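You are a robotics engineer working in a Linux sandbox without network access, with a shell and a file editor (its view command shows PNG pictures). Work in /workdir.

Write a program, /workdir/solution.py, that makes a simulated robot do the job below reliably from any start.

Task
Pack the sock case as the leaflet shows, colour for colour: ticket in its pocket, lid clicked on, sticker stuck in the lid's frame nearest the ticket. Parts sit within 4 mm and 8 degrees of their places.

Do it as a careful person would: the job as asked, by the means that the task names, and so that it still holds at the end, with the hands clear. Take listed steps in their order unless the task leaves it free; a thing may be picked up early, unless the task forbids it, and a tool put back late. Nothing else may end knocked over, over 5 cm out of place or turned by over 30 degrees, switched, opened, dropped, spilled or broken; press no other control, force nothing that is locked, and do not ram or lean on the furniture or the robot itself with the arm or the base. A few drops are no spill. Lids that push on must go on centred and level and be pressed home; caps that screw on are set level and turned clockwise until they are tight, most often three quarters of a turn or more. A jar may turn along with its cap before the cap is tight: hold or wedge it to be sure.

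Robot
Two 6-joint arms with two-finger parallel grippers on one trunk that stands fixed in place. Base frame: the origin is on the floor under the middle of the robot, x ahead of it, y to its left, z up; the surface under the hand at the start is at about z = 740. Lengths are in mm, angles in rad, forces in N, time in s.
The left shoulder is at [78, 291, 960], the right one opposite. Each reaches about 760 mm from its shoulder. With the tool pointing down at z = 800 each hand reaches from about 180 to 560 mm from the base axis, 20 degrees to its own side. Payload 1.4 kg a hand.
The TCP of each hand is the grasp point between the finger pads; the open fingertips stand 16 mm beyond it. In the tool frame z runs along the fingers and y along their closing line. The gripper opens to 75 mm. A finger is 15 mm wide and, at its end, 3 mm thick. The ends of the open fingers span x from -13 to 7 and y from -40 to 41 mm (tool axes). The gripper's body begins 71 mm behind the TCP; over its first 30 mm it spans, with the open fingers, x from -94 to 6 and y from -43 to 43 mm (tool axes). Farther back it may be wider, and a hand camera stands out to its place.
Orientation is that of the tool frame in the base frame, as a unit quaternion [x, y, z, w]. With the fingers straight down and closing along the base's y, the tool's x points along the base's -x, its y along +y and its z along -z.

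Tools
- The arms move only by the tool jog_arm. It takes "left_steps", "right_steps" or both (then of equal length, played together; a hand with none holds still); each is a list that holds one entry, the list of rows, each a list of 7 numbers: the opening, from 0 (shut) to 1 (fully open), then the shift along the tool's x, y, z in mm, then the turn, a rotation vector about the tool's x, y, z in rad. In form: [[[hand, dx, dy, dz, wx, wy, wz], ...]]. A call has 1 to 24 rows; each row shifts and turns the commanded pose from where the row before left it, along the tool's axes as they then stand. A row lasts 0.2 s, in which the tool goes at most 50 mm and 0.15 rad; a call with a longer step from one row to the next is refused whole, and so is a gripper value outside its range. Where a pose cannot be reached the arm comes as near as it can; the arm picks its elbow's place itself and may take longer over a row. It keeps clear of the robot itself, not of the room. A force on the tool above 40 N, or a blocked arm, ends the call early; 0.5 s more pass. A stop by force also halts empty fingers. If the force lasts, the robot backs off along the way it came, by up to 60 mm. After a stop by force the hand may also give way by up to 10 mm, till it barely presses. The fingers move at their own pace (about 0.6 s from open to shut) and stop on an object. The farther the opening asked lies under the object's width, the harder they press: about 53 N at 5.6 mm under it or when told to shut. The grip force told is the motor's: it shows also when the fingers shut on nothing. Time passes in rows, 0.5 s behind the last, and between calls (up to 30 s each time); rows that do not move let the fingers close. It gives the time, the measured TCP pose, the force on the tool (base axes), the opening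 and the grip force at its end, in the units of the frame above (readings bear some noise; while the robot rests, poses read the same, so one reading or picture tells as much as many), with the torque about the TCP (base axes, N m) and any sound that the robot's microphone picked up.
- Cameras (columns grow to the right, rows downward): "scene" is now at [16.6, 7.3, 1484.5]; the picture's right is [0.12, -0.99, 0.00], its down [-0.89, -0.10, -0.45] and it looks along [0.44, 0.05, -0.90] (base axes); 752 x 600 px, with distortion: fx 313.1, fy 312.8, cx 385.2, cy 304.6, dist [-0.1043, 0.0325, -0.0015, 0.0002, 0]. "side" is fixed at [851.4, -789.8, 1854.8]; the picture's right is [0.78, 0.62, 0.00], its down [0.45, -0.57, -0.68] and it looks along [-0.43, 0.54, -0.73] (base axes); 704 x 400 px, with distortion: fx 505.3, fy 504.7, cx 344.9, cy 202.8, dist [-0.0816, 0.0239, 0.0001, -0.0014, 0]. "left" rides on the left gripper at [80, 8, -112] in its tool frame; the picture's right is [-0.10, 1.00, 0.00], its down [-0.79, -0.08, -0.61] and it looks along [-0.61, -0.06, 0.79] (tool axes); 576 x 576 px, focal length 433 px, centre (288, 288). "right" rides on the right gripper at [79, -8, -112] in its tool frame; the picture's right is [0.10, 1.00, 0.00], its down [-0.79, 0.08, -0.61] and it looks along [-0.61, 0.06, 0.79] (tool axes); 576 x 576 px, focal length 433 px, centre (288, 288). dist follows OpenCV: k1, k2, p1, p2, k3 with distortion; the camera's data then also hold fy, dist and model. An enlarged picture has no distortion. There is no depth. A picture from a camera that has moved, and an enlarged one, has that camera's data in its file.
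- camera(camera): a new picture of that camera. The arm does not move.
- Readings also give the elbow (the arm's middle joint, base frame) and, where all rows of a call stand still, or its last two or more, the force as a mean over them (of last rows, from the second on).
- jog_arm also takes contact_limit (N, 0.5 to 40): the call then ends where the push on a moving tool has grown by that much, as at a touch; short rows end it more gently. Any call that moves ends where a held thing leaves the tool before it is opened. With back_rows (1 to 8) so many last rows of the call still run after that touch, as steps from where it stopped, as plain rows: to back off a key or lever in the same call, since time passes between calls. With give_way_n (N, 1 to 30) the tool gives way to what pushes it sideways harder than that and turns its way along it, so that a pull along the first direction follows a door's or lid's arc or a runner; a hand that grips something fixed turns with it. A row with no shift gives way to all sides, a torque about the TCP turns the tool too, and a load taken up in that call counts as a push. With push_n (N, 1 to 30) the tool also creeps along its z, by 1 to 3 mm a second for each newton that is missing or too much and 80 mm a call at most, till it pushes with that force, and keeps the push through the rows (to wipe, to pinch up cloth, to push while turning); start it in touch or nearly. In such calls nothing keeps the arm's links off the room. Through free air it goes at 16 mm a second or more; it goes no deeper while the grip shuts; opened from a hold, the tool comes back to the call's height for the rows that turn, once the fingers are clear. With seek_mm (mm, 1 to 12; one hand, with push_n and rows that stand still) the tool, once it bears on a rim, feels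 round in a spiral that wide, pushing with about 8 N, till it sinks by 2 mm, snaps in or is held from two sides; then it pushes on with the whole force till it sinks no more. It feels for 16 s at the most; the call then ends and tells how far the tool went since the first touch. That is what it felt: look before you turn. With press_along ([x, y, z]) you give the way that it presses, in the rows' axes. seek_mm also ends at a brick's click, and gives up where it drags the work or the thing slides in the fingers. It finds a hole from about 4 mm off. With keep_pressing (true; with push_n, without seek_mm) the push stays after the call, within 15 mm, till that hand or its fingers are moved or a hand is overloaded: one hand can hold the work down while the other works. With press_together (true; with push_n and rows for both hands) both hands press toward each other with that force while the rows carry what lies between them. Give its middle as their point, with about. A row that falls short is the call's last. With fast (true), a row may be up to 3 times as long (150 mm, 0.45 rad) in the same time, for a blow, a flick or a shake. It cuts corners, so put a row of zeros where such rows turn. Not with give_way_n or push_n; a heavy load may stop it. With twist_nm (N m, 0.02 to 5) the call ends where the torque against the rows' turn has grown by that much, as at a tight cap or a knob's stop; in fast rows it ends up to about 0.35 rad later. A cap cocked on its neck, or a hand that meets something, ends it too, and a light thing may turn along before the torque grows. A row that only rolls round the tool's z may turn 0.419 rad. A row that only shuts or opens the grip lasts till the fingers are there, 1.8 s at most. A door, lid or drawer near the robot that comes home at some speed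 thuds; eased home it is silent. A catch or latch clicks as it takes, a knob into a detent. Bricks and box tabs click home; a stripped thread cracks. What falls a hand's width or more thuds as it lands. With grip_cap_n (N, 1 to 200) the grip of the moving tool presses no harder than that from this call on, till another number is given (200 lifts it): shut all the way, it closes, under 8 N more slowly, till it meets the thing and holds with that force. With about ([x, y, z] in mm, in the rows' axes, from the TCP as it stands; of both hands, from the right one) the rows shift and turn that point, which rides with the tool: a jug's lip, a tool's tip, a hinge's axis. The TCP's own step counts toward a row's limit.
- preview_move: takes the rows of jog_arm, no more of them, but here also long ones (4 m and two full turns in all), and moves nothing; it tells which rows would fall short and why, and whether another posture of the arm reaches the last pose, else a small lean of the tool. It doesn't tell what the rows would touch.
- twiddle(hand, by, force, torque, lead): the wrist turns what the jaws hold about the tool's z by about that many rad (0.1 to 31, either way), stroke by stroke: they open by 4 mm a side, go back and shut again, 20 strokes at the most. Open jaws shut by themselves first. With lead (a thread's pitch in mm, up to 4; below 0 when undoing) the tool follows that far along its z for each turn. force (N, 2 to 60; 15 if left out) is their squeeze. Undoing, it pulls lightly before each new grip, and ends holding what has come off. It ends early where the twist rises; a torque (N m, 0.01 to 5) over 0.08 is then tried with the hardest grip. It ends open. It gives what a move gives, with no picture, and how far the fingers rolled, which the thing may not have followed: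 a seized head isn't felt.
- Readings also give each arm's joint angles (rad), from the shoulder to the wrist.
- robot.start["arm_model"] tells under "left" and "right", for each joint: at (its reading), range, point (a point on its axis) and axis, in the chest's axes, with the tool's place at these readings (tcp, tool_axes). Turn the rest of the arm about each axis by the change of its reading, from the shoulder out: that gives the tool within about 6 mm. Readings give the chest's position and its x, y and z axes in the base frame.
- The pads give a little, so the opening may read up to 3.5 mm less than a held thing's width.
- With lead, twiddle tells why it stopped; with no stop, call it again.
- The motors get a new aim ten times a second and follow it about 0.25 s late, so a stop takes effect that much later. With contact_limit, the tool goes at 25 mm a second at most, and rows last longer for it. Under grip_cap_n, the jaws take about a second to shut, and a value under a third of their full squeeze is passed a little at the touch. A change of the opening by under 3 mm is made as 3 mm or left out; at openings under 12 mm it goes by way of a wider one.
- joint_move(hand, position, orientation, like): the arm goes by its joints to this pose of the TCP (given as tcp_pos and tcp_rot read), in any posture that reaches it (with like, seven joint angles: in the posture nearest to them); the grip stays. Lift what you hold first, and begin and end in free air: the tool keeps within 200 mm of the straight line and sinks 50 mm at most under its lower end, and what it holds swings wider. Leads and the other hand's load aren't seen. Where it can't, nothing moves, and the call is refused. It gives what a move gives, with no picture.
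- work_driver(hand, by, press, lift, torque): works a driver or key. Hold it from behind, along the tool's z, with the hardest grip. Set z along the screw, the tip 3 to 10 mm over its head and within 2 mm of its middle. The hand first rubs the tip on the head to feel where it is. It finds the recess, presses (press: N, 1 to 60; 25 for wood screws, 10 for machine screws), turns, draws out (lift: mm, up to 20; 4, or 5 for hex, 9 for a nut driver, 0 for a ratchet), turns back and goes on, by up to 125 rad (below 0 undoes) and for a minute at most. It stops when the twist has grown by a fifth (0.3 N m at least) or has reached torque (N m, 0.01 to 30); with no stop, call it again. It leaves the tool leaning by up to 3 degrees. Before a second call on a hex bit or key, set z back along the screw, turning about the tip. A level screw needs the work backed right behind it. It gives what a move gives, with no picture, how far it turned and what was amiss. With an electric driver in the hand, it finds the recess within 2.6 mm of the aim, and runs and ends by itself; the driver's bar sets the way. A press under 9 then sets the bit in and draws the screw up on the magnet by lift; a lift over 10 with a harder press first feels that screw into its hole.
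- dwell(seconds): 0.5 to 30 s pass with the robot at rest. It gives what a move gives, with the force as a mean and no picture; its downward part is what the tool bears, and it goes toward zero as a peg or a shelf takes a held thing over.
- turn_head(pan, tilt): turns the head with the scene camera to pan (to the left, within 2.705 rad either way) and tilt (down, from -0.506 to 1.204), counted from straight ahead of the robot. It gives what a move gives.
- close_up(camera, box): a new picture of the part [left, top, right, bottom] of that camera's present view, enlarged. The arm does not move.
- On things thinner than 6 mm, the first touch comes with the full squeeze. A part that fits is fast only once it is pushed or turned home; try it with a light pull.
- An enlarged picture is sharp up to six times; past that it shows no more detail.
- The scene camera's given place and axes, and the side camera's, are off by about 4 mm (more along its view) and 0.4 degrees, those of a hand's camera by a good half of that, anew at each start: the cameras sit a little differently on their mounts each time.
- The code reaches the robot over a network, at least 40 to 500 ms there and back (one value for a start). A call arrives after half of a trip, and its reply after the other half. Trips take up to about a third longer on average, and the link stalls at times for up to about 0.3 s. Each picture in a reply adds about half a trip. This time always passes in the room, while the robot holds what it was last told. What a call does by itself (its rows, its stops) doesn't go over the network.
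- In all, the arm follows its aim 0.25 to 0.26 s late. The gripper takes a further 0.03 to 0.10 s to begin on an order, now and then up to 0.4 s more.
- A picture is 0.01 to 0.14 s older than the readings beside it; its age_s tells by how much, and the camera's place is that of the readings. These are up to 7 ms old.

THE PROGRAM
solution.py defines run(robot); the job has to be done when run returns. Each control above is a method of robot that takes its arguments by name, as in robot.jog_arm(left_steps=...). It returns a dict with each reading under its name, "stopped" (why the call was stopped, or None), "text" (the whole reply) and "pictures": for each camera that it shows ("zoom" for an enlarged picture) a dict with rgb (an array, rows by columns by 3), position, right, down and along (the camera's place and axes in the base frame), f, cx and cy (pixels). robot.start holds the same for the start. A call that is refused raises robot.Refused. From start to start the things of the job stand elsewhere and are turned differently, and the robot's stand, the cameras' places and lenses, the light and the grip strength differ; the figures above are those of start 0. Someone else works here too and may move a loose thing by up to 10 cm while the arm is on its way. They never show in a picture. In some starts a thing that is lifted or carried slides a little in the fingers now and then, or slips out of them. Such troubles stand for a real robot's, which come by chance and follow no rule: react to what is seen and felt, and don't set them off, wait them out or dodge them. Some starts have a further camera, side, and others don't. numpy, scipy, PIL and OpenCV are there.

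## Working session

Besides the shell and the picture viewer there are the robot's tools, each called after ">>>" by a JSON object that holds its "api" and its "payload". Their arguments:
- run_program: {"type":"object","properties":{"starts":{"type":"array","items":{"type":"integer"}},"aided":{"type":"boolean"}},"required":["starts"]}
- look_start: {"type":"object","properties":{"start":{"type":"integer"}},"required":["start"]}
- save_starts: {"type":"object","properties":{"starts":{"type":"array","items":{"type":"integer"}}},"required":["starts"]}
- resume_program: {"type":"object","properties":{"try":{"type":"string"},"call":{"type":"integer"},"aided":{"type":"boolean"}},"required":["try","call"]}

Start 0 reads:
time_s: 0.0
left_tcp_pos: [296.2, 157.8, 972.4]
left_tcp_rot: [0.002, 1.0, 0.002, 0.004]
left_ft_force: [-1.0, 0.3, -0.5]
left_torque: [0.01, -0.03, 0.0]
left_finger_gap: 74.9
left_finger_force: 0.1
left_joint angles: [0.475, 0.155, 0.0, 1.686, 1.295, 1.58, 0.471]
left_elbow: [114.0, 272.1, 1221.1]
right_tcp_pos: [265.9, -59.9, 974.3]
right_tcp_rot: [-0.008, 1.0, 0.001, 0.005]
right_ft_force: [-0.3, 1.4, 0.9]
right_torque: [-0.01, -0.04, 0.02]
right_finger_gap: 74.9
right_finger_force: 0.0
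right_joint angles: [0.77, 0.279, 0.0, 1.529, 1.326, 1.576, 0.754]
right_elbow: [126.9, -236.0, 1214.1]
chest position: [-0.1, 0.0, 960.1]
chest axes: [[1.0, 0.0004, 0.0], [-0.0004, 1.0, 0.0], [0.0, 0.0, 1.0]]
head pan, tilt: [0.115, 1.11]
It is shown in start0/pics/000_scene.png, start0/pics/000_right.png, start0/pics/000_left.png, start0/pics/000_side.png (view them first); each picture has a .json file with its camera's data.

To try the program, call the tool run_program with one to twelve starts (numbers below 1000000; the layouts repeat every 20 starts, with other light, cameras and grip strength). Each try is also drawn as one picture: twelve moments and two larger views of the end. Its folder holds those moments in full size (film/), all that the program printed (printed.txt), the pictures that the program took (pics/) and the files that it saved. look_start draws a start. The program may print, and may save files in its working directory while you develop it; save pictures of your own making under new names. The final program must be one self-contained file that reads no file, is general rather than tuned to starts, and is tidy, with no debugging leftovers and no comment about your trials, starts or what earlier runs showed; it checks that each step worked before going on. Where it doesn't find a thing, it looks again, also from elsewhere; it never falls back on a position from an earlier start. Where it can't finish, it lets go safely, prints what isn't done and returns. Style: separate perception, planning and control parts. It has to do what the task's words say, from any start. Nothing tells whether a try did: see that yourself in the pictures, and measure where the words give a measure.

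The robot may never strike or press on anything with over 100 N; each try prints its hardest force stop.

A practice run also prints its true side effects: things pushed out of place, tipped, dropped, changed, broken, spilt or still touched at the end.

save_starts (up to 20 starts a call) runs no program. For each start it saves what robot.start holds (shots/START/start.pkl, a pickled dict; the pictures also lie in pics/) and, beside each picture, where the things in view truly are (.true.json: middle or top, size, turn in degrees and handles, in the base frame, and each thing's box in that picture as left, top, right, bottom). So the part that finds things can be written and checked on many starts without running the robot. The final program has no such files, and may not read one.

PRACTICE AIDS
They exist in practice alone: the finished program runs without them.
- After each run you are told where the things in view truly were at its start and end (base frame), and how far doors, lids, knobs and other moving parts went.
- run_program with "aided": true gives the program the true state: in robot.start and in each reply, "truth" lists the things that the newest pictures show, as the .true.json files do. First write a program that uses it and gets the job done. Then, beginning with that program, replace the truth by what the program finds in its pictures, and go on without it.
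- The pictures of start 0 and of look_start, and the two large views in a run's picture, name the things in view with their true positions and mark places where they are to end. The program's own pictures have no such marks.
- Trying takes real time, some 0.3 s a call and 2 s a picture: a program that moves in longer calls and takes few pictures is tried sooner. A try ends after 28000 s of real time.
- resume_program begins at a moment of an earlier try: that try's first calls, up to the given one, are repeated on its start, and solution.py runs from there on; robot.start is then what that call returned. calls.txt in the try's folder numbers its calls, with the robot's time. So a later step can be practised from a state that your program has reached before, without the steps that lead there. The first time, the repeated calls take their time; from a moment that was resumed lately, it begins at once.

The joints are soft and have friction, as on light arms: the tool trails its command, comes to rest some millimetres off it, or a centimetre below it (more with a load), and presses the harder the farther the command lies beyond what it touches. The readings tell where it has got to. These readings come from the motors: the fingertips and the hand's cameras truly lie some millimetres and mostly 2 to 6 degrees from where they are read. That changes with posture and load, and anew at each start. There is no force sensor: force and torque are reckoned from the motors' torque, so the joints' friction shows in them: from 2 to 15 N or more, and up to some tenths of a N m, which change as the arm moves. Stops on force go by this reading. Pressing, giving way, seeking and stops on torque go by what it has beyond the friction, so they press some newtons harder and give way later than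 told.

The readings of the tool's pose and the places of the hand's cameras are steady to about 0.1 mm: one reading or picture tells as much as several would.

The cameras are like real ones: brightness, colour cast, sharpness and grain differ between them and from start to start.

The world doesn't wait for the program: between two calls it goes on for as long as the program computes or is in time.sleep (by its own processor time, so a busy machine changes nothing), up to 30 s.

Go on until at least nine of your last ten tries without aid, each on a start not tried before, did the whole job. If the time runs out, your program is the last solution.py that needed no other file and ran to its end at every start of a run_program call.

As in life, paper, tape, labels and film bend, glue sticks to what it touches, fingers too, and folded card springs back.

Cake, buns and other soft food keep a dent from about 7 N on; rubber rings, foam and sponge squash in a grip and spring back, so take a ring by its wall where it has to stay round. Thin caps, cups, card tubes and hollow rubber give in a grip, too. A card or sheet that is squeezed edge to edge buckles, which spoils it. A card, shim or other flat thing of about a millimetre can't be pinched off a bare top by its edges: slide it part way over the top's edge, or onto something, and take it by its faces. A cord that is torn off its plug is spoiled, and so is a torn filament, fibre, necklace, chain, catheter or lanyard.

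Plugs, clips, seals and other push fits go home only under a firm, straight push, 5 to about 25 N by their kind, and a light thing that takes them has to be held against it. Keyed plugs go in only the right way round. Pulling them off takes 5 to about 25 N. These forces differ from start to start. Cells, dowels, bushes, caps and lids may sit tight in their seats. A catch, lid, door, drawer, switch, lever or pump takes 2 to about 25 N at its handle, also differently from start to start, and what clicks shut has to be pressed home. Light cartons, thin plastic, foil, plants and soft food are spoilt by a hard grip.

```bash
cd /workdir; ls -laR . | head -50; for f in start0/pics/*.json; do echo $f; cat $f; echo; done; nproc; free -g; python3 -V; pip list 2>/dev/null
```

```text
.:
total 16
drwxr-xr-x  4 agent agent 4096 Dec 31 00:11 .
drwxr-xr-x 22 root  root  4096 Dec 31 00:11 ..
drwxr-xr-x  2 agent agent 4096 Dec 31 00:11 pics
drwxr-xr-x  3 agent agent 4096 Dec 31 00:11 start0

./pics:
total 8
drwxr-xr-x 2 agent agent 4096 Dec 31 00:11 .
drwxr-xr-x 4 agent agent 4096 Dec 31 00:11 ..

./start0:
total 12
drwxr-xr-x 3 agent agent 4096 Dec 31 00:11 .
drwxr-xr-x 4 agent agent 4096 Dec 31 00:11 ..
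drwxr-xr-x 2 agent agent 4096 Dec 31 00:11 pics

./start0/pics:
total 1848
drwxr-xr-x 2 agent agent   4096 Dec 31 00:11 .
drwxr-xr-x 3 agent agent   4096 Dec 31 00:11 ..
-rw-r--r-- 1 agent agent    196 Jan  1  1970 000_left.json
-rw-r--r-- 1 agent agent 474052 Jan  1  1970 000_left.png
-rw-r--r-- 1 agent agent    196 Jan  1  1970 000_right.json
-rw-r--r-- 1 agent agent 396978 Jan  1  1970 000_right.png
-rw-r--r-- 1 agent agent    272 Jan  1  1970 000_scene.json
-rw-r--r-- 1 agent agent 589208 Jan  1  1970 000_scene.png
-rw-r--r-- 1 agent agent    275 Jan  1  1970 000_side.json
-rw-r--r-- 1 agent agent 402524 Jan  1  1970 000_side.png
start0/pics/000_left.json
{"position": [216.3, 165.8, 1084.2], "right": [0.1032, 0.9946, 0.006], "down": [0.7811, -0.0847, 0.6187], "along": [0.6159, -0.0592, -0.7857], "f": 432.9, "cx": 288.0, "cy": 288.0, "age_s": 0.017}
start0/pics/000_right.json
{"position": [183.9, -70.0, 1086.8], "right": [-0.1126, 0.9936, 0.0003], "down": [0.7797, 0.0883, 0.6199], "along": [0.6159, 0.0701, -0.7847], "f": 432.9, "cx": 288.0, "cy": 288.0, "age_s": 0.021}
start0/pics/000_scene.json
{"position": [16.6, 7.3, 1484.5], "right": [0.1155, -0.9933, 0.0], "down": [-0.8893, -0.1034, -0.4454], "along": [0.4424, 0.0514, -0.8953], "f": 313.1, "cx": 385.2, "cy": 304.6, "fy": 312.8, "dist": [-0.1043, 0.0325, -0.0015, 0.0002, 0], "model": "radial", "age_s": 0.045}
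start0/pics/000_side.json
{"position": [851.4, -789.8, 1854.8], "right": [0.7837, 0.6212, 0.0], "down": [0.4529, -0.5714, -0.6843], "along": [-0.4251, 0.5363, -0.7292], "f": 505.3, "cx": 344.9, "cy": 202.8, "fy": 504.7, "dist": [-0.0816, 0.0239, 0.0001, -0.0014, 0], "model": "radial", "age_s": 0.038}
2
               total        used        free      shared  buff/cache   available
Mem:               3           0           3           0           0           3
Swap:              0           0           0
Python 3.13.15
```

View /workdir/start0/pics/000_scene.png

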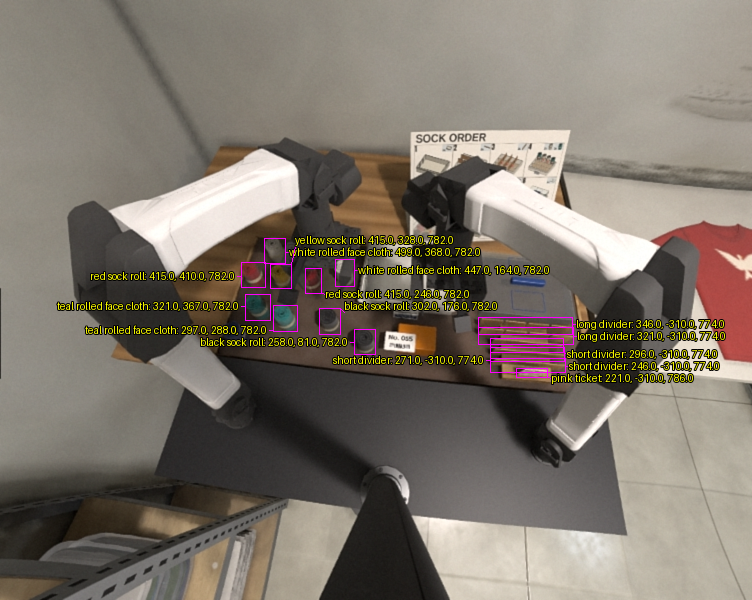

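View /workdir/start0/pics/000_right.png

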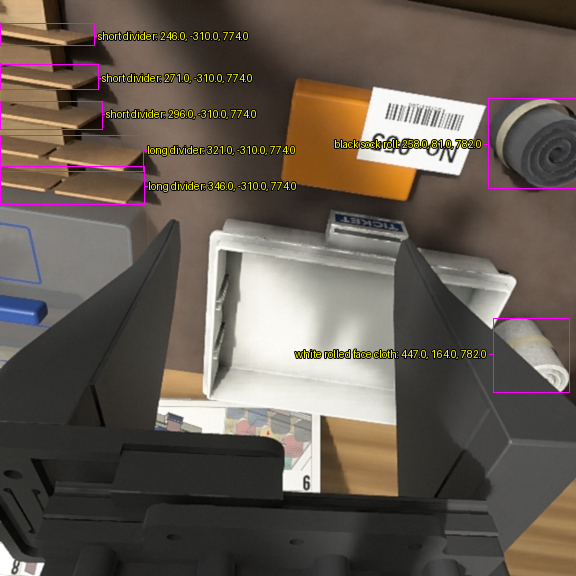

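View /workdir/start0/pics/000_left.png

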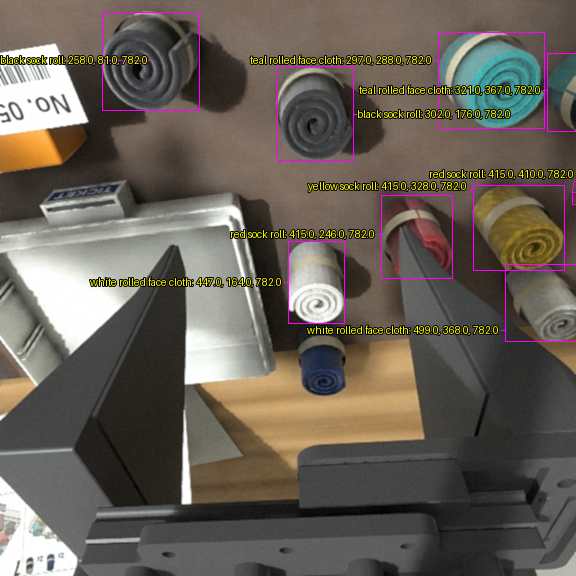

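View /workdir/start0/pics/000_side.png

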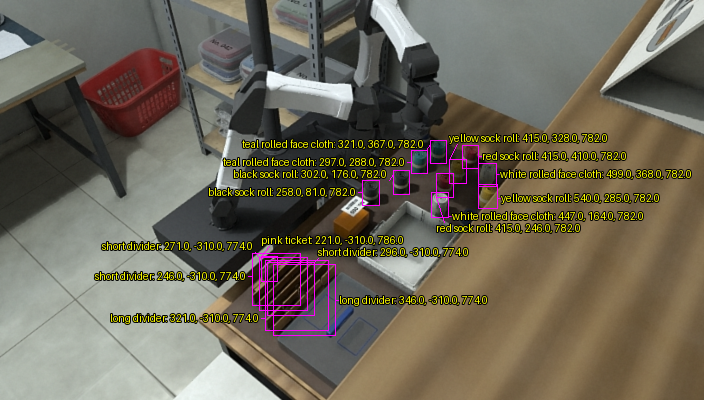

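>>> {"api": "save_starts", "payload": {"starts": [0,1,2,3,4,5,6,7,8,9,10,11,12,13,14,15,16,17,18,19]}}

```text
shots/0: start.pkl, pics/000_scene.true.json, pics/000_right.true.json, pics/000_left.true.json, pics/000_side.true.json
shots/1: start.pkl, pics/000_scene.true.json, pics/000_right.true.json, pics/000_left.true.json, pics/000_side.true.json
shots/2: start.pkl, pics/000_scene.true.json, pics/000_right.true.json, pics/000_left.true.json, pics/000_side.true.json
shots/3: start.pkl, pics/000_scene.true.json, pics/000_right.true.json, pics/000_left.true.json, pics/000_side.true.json
shots/4: start.pkl, pics/000_scene.true.json, pics/000_right.true.json, pics/000_left.true.json, pics/000_side.true.json
shots/5: start.pkl, pics/000_scene.true.json, pics/000_right.true.json, pics/000_left.true.json, pics/000_side.true.json
shots/6: start.pkl, pics/000_scene.true.json, pics/000_right.true.json, pics/000_left.true.json, pics/000_side.true.json
shots/7: start.pkl, pics/000_scene.true.json, pics/000_right.true.json, pics/000_left.true.json, pics/000_side.true.json
shots/8: start.pkl, pics/000_scene.true.json, pics/000_right.true.json, pics/000_left.true.json, pics/000_side.true.json
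shots/9: start.pkl, pics/000_scene.true.json, pics/000_right.true.json, pics/000_left.true.json, pics/000_side.true.json
shots/10: start.pkl, pics/000_scene.true.json, pics/000_right.true.json, pics/000_left.true.json, pics/000_side.true.json
shots/11: start.pkl, pics/000_scene.true.json, pics/000_right.true.json, pics/000_left.true.json, pics/000_side.true.json
shots/12: start.pkl, pics/000_scene.true.json, pics/000_right.true.json, pics/000_left.true.json, pics/000_side.true.json
shots/13: start.pkl, pics/000_scene.true.json, pics/000_right.true.json, pics/000_left.true.json, pics/000_side.true.json
shots/14: start.pkl, pics/000_scene.true.json, pics/000_right.true.json, pics/000_left.true.json, pics/000_side.true.json
shots/15: start.pkl, pics/000_scene.true.json, pics/000_right.true.json, pics/000_left.true.json, pics/000_side.true.json
shots/16: start.pkl, pics/000_scene.true.json, pics/000_right.true.json, pics/000_left.true.json, pics/000_side.true.json
shots/17: start.pkl, pics/000_scene.true.json, pics/000_right.true.json, pics/000_left.true.json, pics/000_side.true.json
shots/18: start.pkl, pics/000_scene.true.json, pics/000_right.true.json, pics/000_left.true.json, pics/000_side.true.json
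shots/19: start.pkl, pics/000_scene.true.json, pics/000_right.true.json, pics/000_left.true.json, pics/000_side.true.json
```

```bash
cd /workdir; ls; ls -R shots | head -40; cat shots/0/pics/*scene*.true.json; python3 -c "
import numpy, scipy, cv2, PIL; print(numpy.__version__, scipy.__version__, cv2.__version__, PIL.__version__)
import matplotlib"
```

```text
pics
shots
start0
shots:
0
1
10
11
12
13
14
15
16
17
18
19
2
3
4
5
6
7
8
9

shots/0:
pics
start.pkl

shots/0/pics:
000_left.json
000_left.png
000_left.true.json
000_right.json
000_right.png
000_right.true.json
000_scene.json
000_scene.png
000_scene.true.json
000_side.json
000_side.png
000_side.true.json

{"time_s": 0.0, "things": [{"name": "long divider", "centre": [346.0, -310.0, 774.0], "size": [228.0, 2.0, 42.0], "yaw": -90.0, "tilt": 0, "foot_top_z": [753.0, 795.0], "box": [478, 317, 572, 334]}, {"name": "long divider", "centre": [321.0, -310.0, 774.0], "size": [228.0, 2.0, 42.0], "yaw": -90.0, "tilt": 0, "foot_top_z": [753.0, 795.0], "box": [478, 327, 573, 344]}, {"name": "short divider", "centre": [296.0, -310.0, 774.0], "size": [169.0, 2.0, 42.0], "yaw": -90.0, "tilt": 0, "foot_top_z": [753.0, 795.0], "box": [490, 338, 563, 352]}, {"name": "short divider", "centre": [271.0, -310.0, 774.0], "size": [169.0, 2.0, 42.0], "yaw": -90.0, "tilt": 0, "foot_top_z": [753.0, 795.0], "box": [490, 347, 564, 361]}, {"name": "short divider", "centre": [246.0, -310.0, 774.0], "size": [169.0, 2.0, 42.0], "yaw": -90.0, "tilt": 0, "foot_top_z": [753.0, 795.0], "box": [490, 358, 565, 372]}, {"name": "pink ticket", "centre": [221.0, -310.0, 786.0], "size": [52.0, 2.0, 66.0], "yaw": -90.0, "tilt": 0, "foot_top_z": [753.0, 819.0], "box": [516, 368, 547, 377]}, {"name": "teal rolled face cloth", "centre": [297.0, 288.0, 782.0], "size":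 [47.0, 47.0, 66.0], "yaw": -4.0, "tilt": 0, "foot_top_z": [749.0, 815.0], "box": [273, 305, 297, 331]}, {"name": "white rolled face cloth", "centre": [447.0, 164.0, 782.0], "size": [47.0, 47.0, 66.0], "yaw": -164.0, "tilt": 0, "foot_top_z": [749.0, 815.0], "box": [335, 259, 354, 286]}, {"name": "white rolled face cloth", "centre": [499.0, 368.0, 782.0], "size": [47.0, 47.0, 66.0], "yaw": 179.0, "tilt": 0, "foot_top_z": [749.0, 815.0], "box": [264, 238, 285, 263]}, {"name": "teal rolled face cloth", "centre": [321.0, 367.0, 782.0], "size": [47.0, 47.0, 66.0], "yaw": -179.0, "tilt": 0, "foot_top_z": [749.0, 815.0], "box": [245, 294, 270, 320]}, {"name": "red sock roll", "centre": [415.0, 246.0, 782.0], "size": [47.0, 47.0, 66.0], "yaw": 98.0, "tilt": 0, "foot_top_z": [749.0, 815.0], "box": [305, 268, 321, 293]}, {"name": "yellow sock roll", "centre": [540.0, 285.0, 782.0], "size": [47.0, 47.0, 66.0], "yaw": 10.0, "tilt": 0, "foot_top_z": [749.0, 815.0]}, {"name": "red sock roll", "centre": [415.0, 410.0, 782.0], "size": [47.0, 47.0, 66.0], "yaw": -168.0, "tilt": 0, "foot_top_z": [749.0, 815.0], "box": [241, 262, 265, 287]}, {"name": "yellow sock roll", "centre": [415.0, 328.0, 782.0], "size": [47.0, 47.0, 66.0], "yaw": -121.0, "tilt": 0, "foot_top_z": [749.0, 815.0], "box": [270, 264, 291, 288]}, {"name": "black sock roll", "centre": [258.0, 81.0, 782.0], "size": [47.0, 47.0, 66.0], "yaw": 27.0, "tilt": 0, "foot_top_z": [749.0, 815.0], "box": [354, 329, 375, 354]}, {"name": "black sock roll", "centre": [302.0, 176.0, 782.0], "size": [47.0, 47.0, 66.0], "yaw": -7.0, "tilt": 0, "foot_top_z": [749.0, 815.0], "box": [319, 308, 340, 334]}]}2.3.5 1.16.1 4.12.0 12.3.0Traceback (most recent call last):
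  File "<string>", line 3, in <module>
    import matplotlib
ModuleNotFoundError: No module named 'matplotlib'
```

```bash
cd /workdir; python3 -c "
import pickle, json, glob, numpy as np
s=pickle.load(open('shots/0/start.pkl','rb'))
for k,v in s.items():
    if k=='pictures':
        for c,p in v.items(): print(c,{a:(b if a!='rgb' else b.shape) for a,b in p.items()})
    else: print(k,repr(v))
for i in range(20):
    T={}
    for f in glob.glob(f'shots/{i}/pics/*.true.json'):
        for t in json.load(open(f))['things']:
            T[(t['name'],tuple(t['centre']))]=t
    print('---',i)
    if i<4:
      for k,t in sorted(T.items()): print(' ',t['name'],t['centre'],t['size'],t['yaw'])
"
mkdir -p view; python3 -c "
import cv2, numpy as np
for j in range(5):
    ims=[cv2.resize(cv2.imread(f'/workdir/shots/{i}/pics/000_scene.png')[90:450,90:690],None,fx=1.5,fy=1.5,interpolation=cv2.INTER_CUBIC) for i in range(4*j,4*j+4)]
    cv2.imwrite(f'/workdir/view/m{j}.png',np.vstack([np.hstack(ims[:2]),np.hstack(ims[2:])]))
"
```

```text
stopped None
text 'time_s: 0.0\nleft_tcp_pos: [296.2, 157.8, 972.4]\nleft_tcp_rot: [0.002, 1.0, 0.002, 0.004]\nleft_ft_force: [-1.0, 0.3, -0.5]\nleft_torque: [0.01, -0.03, 0.0]\nleft_finger_gap: 74.9\nleft_finger_force: 0.1\nleft_joint angles: [0.475, 0.155, 0.0, 1.686, 1.295, 1.58, 0.471]\nleft_elbow: [114.0, 272.1, 1221.1]\nright_tcp_pos: [265.9, -59.9, 974.3]\nright_tcp_rot: [-0.008, 1.0, 0.001, 0.005]\nright_ft_force: [-0.3, 1.4, 0.9]\nright_torque: [-0.01, -0.04, 0.02]\nright_finger_gap: 74.9\nright_finger_force: 0.0\nright_joint angles: [0.77, 0.279, 0.0, 1.529, 1.326, 1.576, 0.754]\nright_elbow: [126.9, -236.0, 1214.1]\nchest position: [-0.1, 0.0, 960.1]\nchest axes: [[1.0, 0.0004, 0.0], [-0.0004, 1.0, 0.0], [0.0, 0.0, 1.0]]\nhead pan, tilt: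 [0.115, 1.11]'
time_s 0.0
left_tcp_pos [296.2, 157.8, 972.4]
left_tcp_rot [0.002, 1.0, 0.002, 0.004]
left_ft_force [-1.0, 0.3, -0.5]
left_torque [0.01, -0.03, 0.0]
left_finger_gap 74.9
left_finger_force 0.1
left_joint angles [0.475, 0.155, 0.0, 1.686, 1.295, 1.58, 0.471]
left_elbow [114.0, 272.1, 1221.1]
right_tcp_pos [265.9, -59.9, 974.3]
right_tcp_rot [-0.008, 1.0, 0.001, 0.005]
right_ft_force [-0.3, 1.4, 0.9]
right_torque [-0.01, -0.04, 0.02]
right_finger_gap 74.9
right_finger_force 0.0
right_joint angles [0.77, 0.279, 0.0, 1.529, 1.326, 1.576, 0.754]
right_elbow [126.9, -236.0, 1214.1]
chest position [-0.1, 0.0, 960.1]
chest axes [[1.0, 0.0004, 0.0], [-0.0004, 1.0, 0.0], [0.0, 0.0, 1.0]]
head pan, tilt [0.115, 1.11]
scene {'position': array([  16.6,    7.3, 1484.5]), 'right': array([ 0.1155, -0.9933,  0.    ]), 'down': array([-0.8893, -0.1034, -0.4454]), 'along': array([ 0.4424,  0.0514, -0.8953]), 'f': 313.1, 'cx': 385.2, 'cy': 304.6, 'fy': 312.8, 'dist': array([-0.1043,  0.0325, -0.0015,  0.0002,  0.    ]), 'model': 'radial', 'age_s': 0.045, 'rgb': (600, 752, 3)}
right {'position': array([ 183.9,  -70. , 1086.8]), 'right': array([-1.126e-01,  9.936e-01,  3.000e-04]), 'down': array([0.7797, 0.0883, 0.6199]), 'along': array([ 0.6159,  0.0701, -0.7847]), 'f': 432.9, 'cx': 288.0, 'cy': 288.0, 'age_s': 0.021, 'rgb': (576, 576, 3)}
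left {'position': array([ 216.3,  165.8, 1084.2]), 'right': array([0.1032, 0.9946, 0.006 ]), 'down': array([ 0.7811, -0.0847,  0.6187]), 'along': array([ 0.6159, -0.0592, -0.7857]), 'f': 432.9, 'cx': 288.0, 'cy': 288.0, 'age_s': 0.017, 'rgb': (576, 576, 3)}
side {'position': array([ 851.4, -789.8, 1854.8]), 'right': array([0.7837, 0.6212, 0.    ]), 'down': array([ 0.4529, -0.5714, -0.6843]), 'along': array([-0.4251,  0.5363, -0.7292]), 'f': 505.3, 'cx': 344.9, 'cy': 202.8, 'fy': 504.7, 'dist': array([-0.0816,  0.0239,  0.0001, -0.0014,  0.    ]), 'model': 'radial', 'age_s': 0.038, 'rgb': (400, 704, 3)}
arm_model {'left': {'at': [0.47525, 0.15603, 0.0, 1.68581, 1.29469, 1.5797, 0.47054], 'range': [[-2.58309, 3.01942], [-1.53589, 2.05949], [0.0, 0.0], [0.03491, 3.05433], [-1.53589, 1.53589], [0.03491, 3.10669], [-2.05949, 2.05949]], 'point': [[60.0, 300.0, -40.9], [77.8, 290.8, 0.0], [77.8, 290.8, 0.0], [114.2, 272.1, 260.8], [338.4, 156.7, 253.1], [373.9, 138.5, 179.3], [339.1, 156.8, 143.8]], 'axis': [[0.0, 0.0, -1.0], [0.4575, 0.8892, 0.0], [0.0, 0.0, 0.0], [0.4575, 0.8892, 0.0], [0.4575, 0.8892, 0.0], [0.8892, -0.4575, 0.0052], [-0.0087, -0.0055, 0.9999]], 'slides': [False, False, False, False, False, False, False], 'tcp': [296.2, 157.7, 12.4], 'tool_axes': [[-1.0, 0.0046, -0.0087], [0.0046, 1.0, 0.0056], [0.0087, 0.0055, -0.9999]]}, 'right': {'at': [0.76969, 0.27838, 0.0, 1.52838, 1.32645, 1.57621, 0.75363], 'range': [[-2.58309, 3.01942], [-1.53589, 2.05949], [0.0, 0.0], [0.03491, 3.05433], [-1.53589, 1.53589], [0.03491, 3.10669], [-2.05949, 2.05949]], 'point': [[60.0, -300.0, -40.9], [74.3, -286.1, 0.0], [74.3, -286.1, 0.0], [126.5, -235.6, 253.8], [307.6, -60.0, 254.9], [336.4, -32.1, 181.2], [308.4, -59.6, 145.6]], 'axis': [[0.0, 0.0, 1.0], [-0.6959, 0.7181, 0.0],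 [0.0, 0.0, 0.0], [-0.6959, 0.7181, 0.0], [-0.6959, 0.7181, 0.0], [-0.7181, -0.6959, -0.0082], [0.0097, 0.0019, -1.0]], 'slides': [False, False, False, False, False, False, False], 'tcp': [265.7, -60.0, 14.1], 'tool_axes': [[-0.9998, -0.0161, -0.0097], [-0.0161, 0.9999, 0.0017], [0.0097, 0.0019, -1.0]]}}
--- 0
  black sock roll [258.0, 81.0, 782.0] [47.0, 47.0, 66.0] 27.0
  black sock roll [302.0, 176.0, 782.0] [47.0, 47.0, 66.0] -7.0
  long divider [321.0, -310.0, 774.0] [228.0, 2.0, 42.0] -90.0
  long divider [346.0, -310.0, 774.0] [228.0, 2.0, 42.0] -90.0
  pink ticket [221.0, -310.0, 786.0] [52.0, 2.0, 66.0] -90.0
  red sock roll [415.0, 246.0, 782.0] [47.0, 47.0, 66.0] 98.0
  red sock roll [415.0, 410.0, 782.0] [47.0, 47.0, 66.0] -168.0
  short divider [246.0, -310.0, 774.0] [169.0, 2.0, 42.0] -90.0
  short divider [271.0, -310.0, 774.0] [169.0, 2.0, 42.0] -90.0
  short divider [296.0, -310.0, 774.0] [169.0, 2.0, 42.0] -90.0
  teal rolled face cloth [297.0, 288.0, 782.0] [47.0, 47.0, 66.0] -4.0
  teal rolled face cloth [321.0, 367.0, 782.0] [47.0, 47.0, 66.0] -179.0
  white rolled face cloth [447.0, 164.0, 782.0] [47.0, 47.0, 66.0] -164.0
  white rolled face cloth [499.0, 368.0, 782.0] [47.0, 47.0, 66.0] 179.0
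  yellow sock roll [415.0, 328.0, 782.0] [47.0, 47.0, 66.0] -121.0
  yellow sock roll [540.0, 285.0, 782.0] [47.0, 47.0, 66.0] 10.0
--- 1
  black sock roll [397.0, 236.0, 782.0] [47.0, 47.0, 66.0] -100.0
  black sock roll [610.0, 264.0, 782.0] [47.0, 47.0, 66.0] -74.0
  long divider [421.0, -210.0, 774.0] [228.0, 2.0, 42.0] -90.0
  long divider [446.0, -210.0, 774.0] [228.0, 2.0, 42.0] -90.0
  pink ticket [321.0, -210.0, 786.0] [52.0, 2.0, 66.0] -90.0
  red sock roll [341.0, 313.0, 782.0] [47.0, 47.0, 66.0] -3.0
  red sock roll [493.0, 519.0, 782.0] [47.0, 47.0, 66.0] -7.0
  short divider [346.0, -210.0, 774.0] [169.0, 2.0, 42.0] -90.0
  short divider [371.0, -210.0, 774.0] [169.0, 2.0, 42.0] -90.0
  short divider [396.0, -210.0, 774.0] [169.0, 2.0, 42.0] -90.0
  teal rolled face cloth [371.0, 425.0, 782.0] [47.0, 47.0, 66.0] -115.0
  teal rolled face cloth [402.0, 335.0, 782.0] [47.0, 47.0, 66.0] -88.0
  white rolled face cloth [610.0, 510.0, 782.0] [47.0, 47.0, 66.0] 4.0
  white rolled face cloth [623.0, 337.0, 782.0] [47.0, 47.0, 66.0] -26.0
  yellow sock roll [505.0, 369.0, 782.0] [47.0, 47.0, 66.0] 73.0
  yellow sock roll [575.0, 430.0, 782.0] [47.0, 47.0, 66.0] -89.0
--- 2
  black sock roll [338.0, 132.0, 782.0] [47.0, 47.0, 66.0] 162.0
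  black sock roll [510.0, 64.0, 782.0] [47.0, 47.0, 66.0] -74.0
  long divider [321.0, -410.0, 774.0] [228.0, 2.0, 42.0] -90.0
  long divider [346.0, -410.0, 774.0] [228.0, 2.0, 42.0] -90.0
  pink ticket [221.0, -410.0, 786.0] [52.0, 2.0, 66.0] -90.0
  red sock roll [271.0, -3.0, 782.0] [47.0, 47.0, 66.0] 92.0
  red sock roll [443.0, 317.0, 782.0] [47.0, 47.0, 66.0] -113.0
  short divider [246.0, -410.0, 774.0] [169.0, 2.0, 42.0] -90.0
  short divider [271.0, -410.0, 774.0] [169.0, 2.0, 42.0] -90.0
  short divider [296.0, -410.0, 774.0] [169.0, 2.0, 42.0] -90.0
  teal rolled face cloth [242.0, 66.0, 782.0] [47.0, 47.0, 66.0] -14.0
  teal rolled face cloth [258.0, 192.0, 782.0] [47.0, 47.0, 66.0] 178.0
  white rolled face cloth [538.0, 313.0, 782.0] [47.0, 47.0, 66.0] -82.0
  white rolled face cloth [550.0, 169.0, 782.0] [47.0, 47.0, 66.0] 164.0
  yellow sock roll [415.0, 228.0, 782.0] [47.0, 47.0, 66.0] -121.0
  yellow sock roll [492.0, 238.0, 782.0] [47.0, 47.0, 66.0] -78.0
--- 3
  black sock roll [330.0, 182.0, 782.0] [47.0, 47.0, 66.0] 99.0
  black sock roll [510.0, 164.0, 782.0] [47.0, 47.0, 66.0] -74.0
  long divider [321.0, -310.0, 774.0] [228.0, 2.0, 42.0] -90.0
  long divider [346.0, -310.0, 774.0] [228.0, 2.0, 42.0] -90.0
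  pink ticket [221.0, -310.0, 786.0] [52.0, 2.0, 66.0] -90.0
  red sock roll [421.0, 234.0, 782.0] [47.0, 47.0, 66.0] -147.0
  red sock roll [421.0, 428.0, 782.0] [47.0, 47.0, 66.0] 165.0
  short divider [246.0, -310.0, 774.0] [169.0, 2.0, 42.0] -90.0
  short divider [271.0, -310.0, 774.0] [169.0, 2.0, 42.0] -90.0
  short divider [296.0, -310.0, 774.0] [169.0, 2.0, 42.0] -90.0
  teal rolled face cloth [244.0, 417.0, 782.0] [47.0, 47.0, 66.0] -144.0
  teal rolled face cloth [255.0, 246.0, 782.0] [47.0, 47.0, 66.0] 18.0
  white rolled face cloth [522.0, 422.0, 782.0] [47.0, 47.0, 66.0] -85.0
  white rolled face cloth [546.0, 246.0, 782.0] [47.0, 47.0, 66.0] 93.0
  yellow sock roll [415.0, 328.0, 782.0] [47.0, 47.0, 66.0] -121.0
  yellow sock roll [509.0, 309.0, 782.0] [47.0, 47.0, 66.0] 96.0
--- 4
--- 5
--- 6
--- 7
--- 8
--- 9
--- 10
--- 11
--- 12
--- 13
--- 14
--- 15
--- 16
--- 17
--- 18
--- 19
```

View /workdir/view/m0.png

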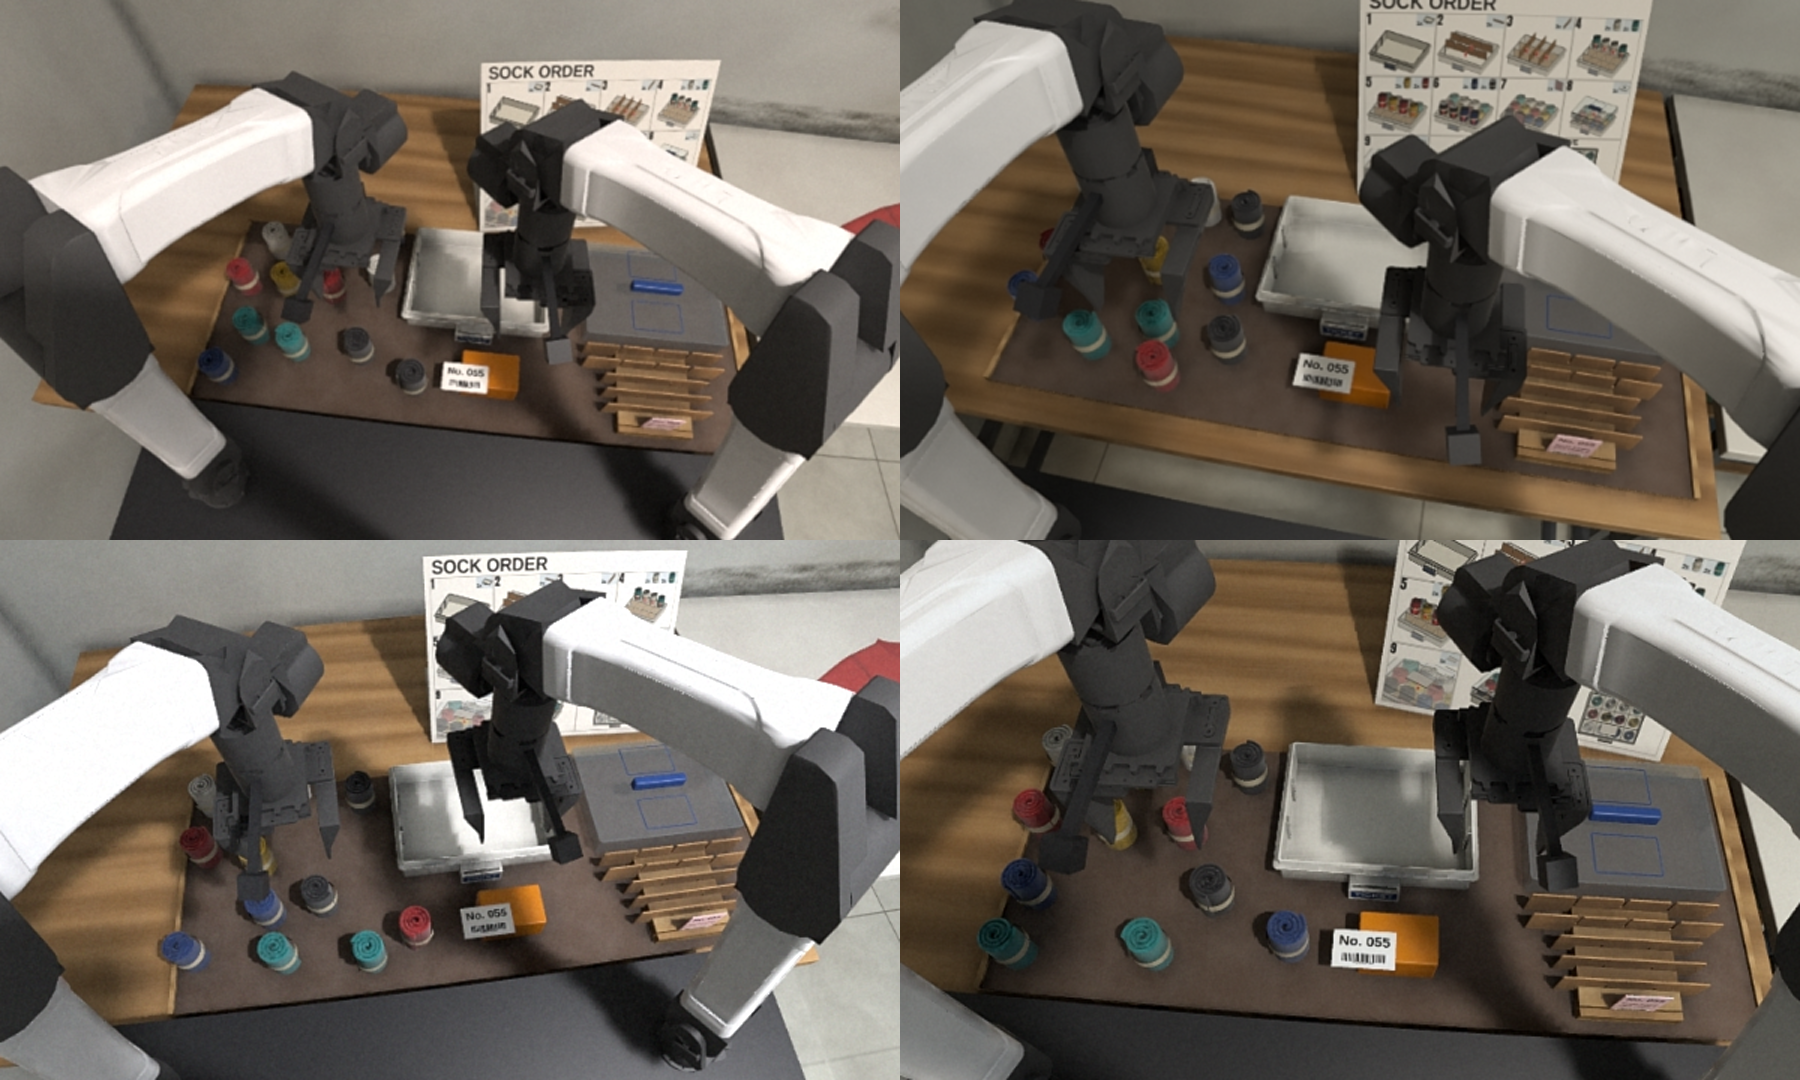

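```bash
cd /workdir; python3 -c "
import pickle, json, glob, numpy as np
for i in range(20):
    T={}
    for f in glob.glob(f'shots/{i}/pics/*.true.json'):
        for t in json.load(open(f))['things']:
            T[(t['name'],tuple(t['centre']))]=t
    s=pickle.load(open(f'shots/{i}/start.pkl','rb'))
    print('---',i,len(T),s['left_tcp_pos'],s['right_tcp_pos'],s['chest position'],s['head pan, tilt'],s['scene']['position'],s['scene']['f'],s['scene']['rgb'].shape,'side' in s, s['left']['f'],s['right']['f'])
    print('   ',[(t['name'][:5],t['centre'],t['yaw']) for k,t in sorted(T.items()) if 'roll' not in k[0] and 'short' not in k[0]])
    r=np.array([t['centre'] for k,t in T.items() if 'roll' in k[0]]); print('    rolls',r.min(0),r.max(0))
"
python3 -c "
import cv2, numpy as np
for j in range(2):
    ims=[cv2.imread(f'/workdir/shots/{i}/pics/000_scene.png')[60:460,70:710] for i in range(4+8*j,4+8*j+8)]
    ims.append(ims[0]*0)
    cv2.imwrite(f'/workdir/view/m{j}.png',np.vstack([np.hstack(ims[:3]),np.hstack(ims[3:6]),np.hstack(ims[6:9])]))
"
```

```text
Traceback (most recent call last):
  File "<string>", line 9, in <module>
    print('---',i,len(T),s['left_tcp_pos'],s['right_tcp_pos'],s['chest position'],s['head pan, tilt'],s['scene']['position'],s['scene']['f'],s['scene']['rgb'].shape,'side' in s, s['left']['f'],s['right']['f'])
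                                                                                                      ~^^^^^^^^^
KeyError: 'scene'
```

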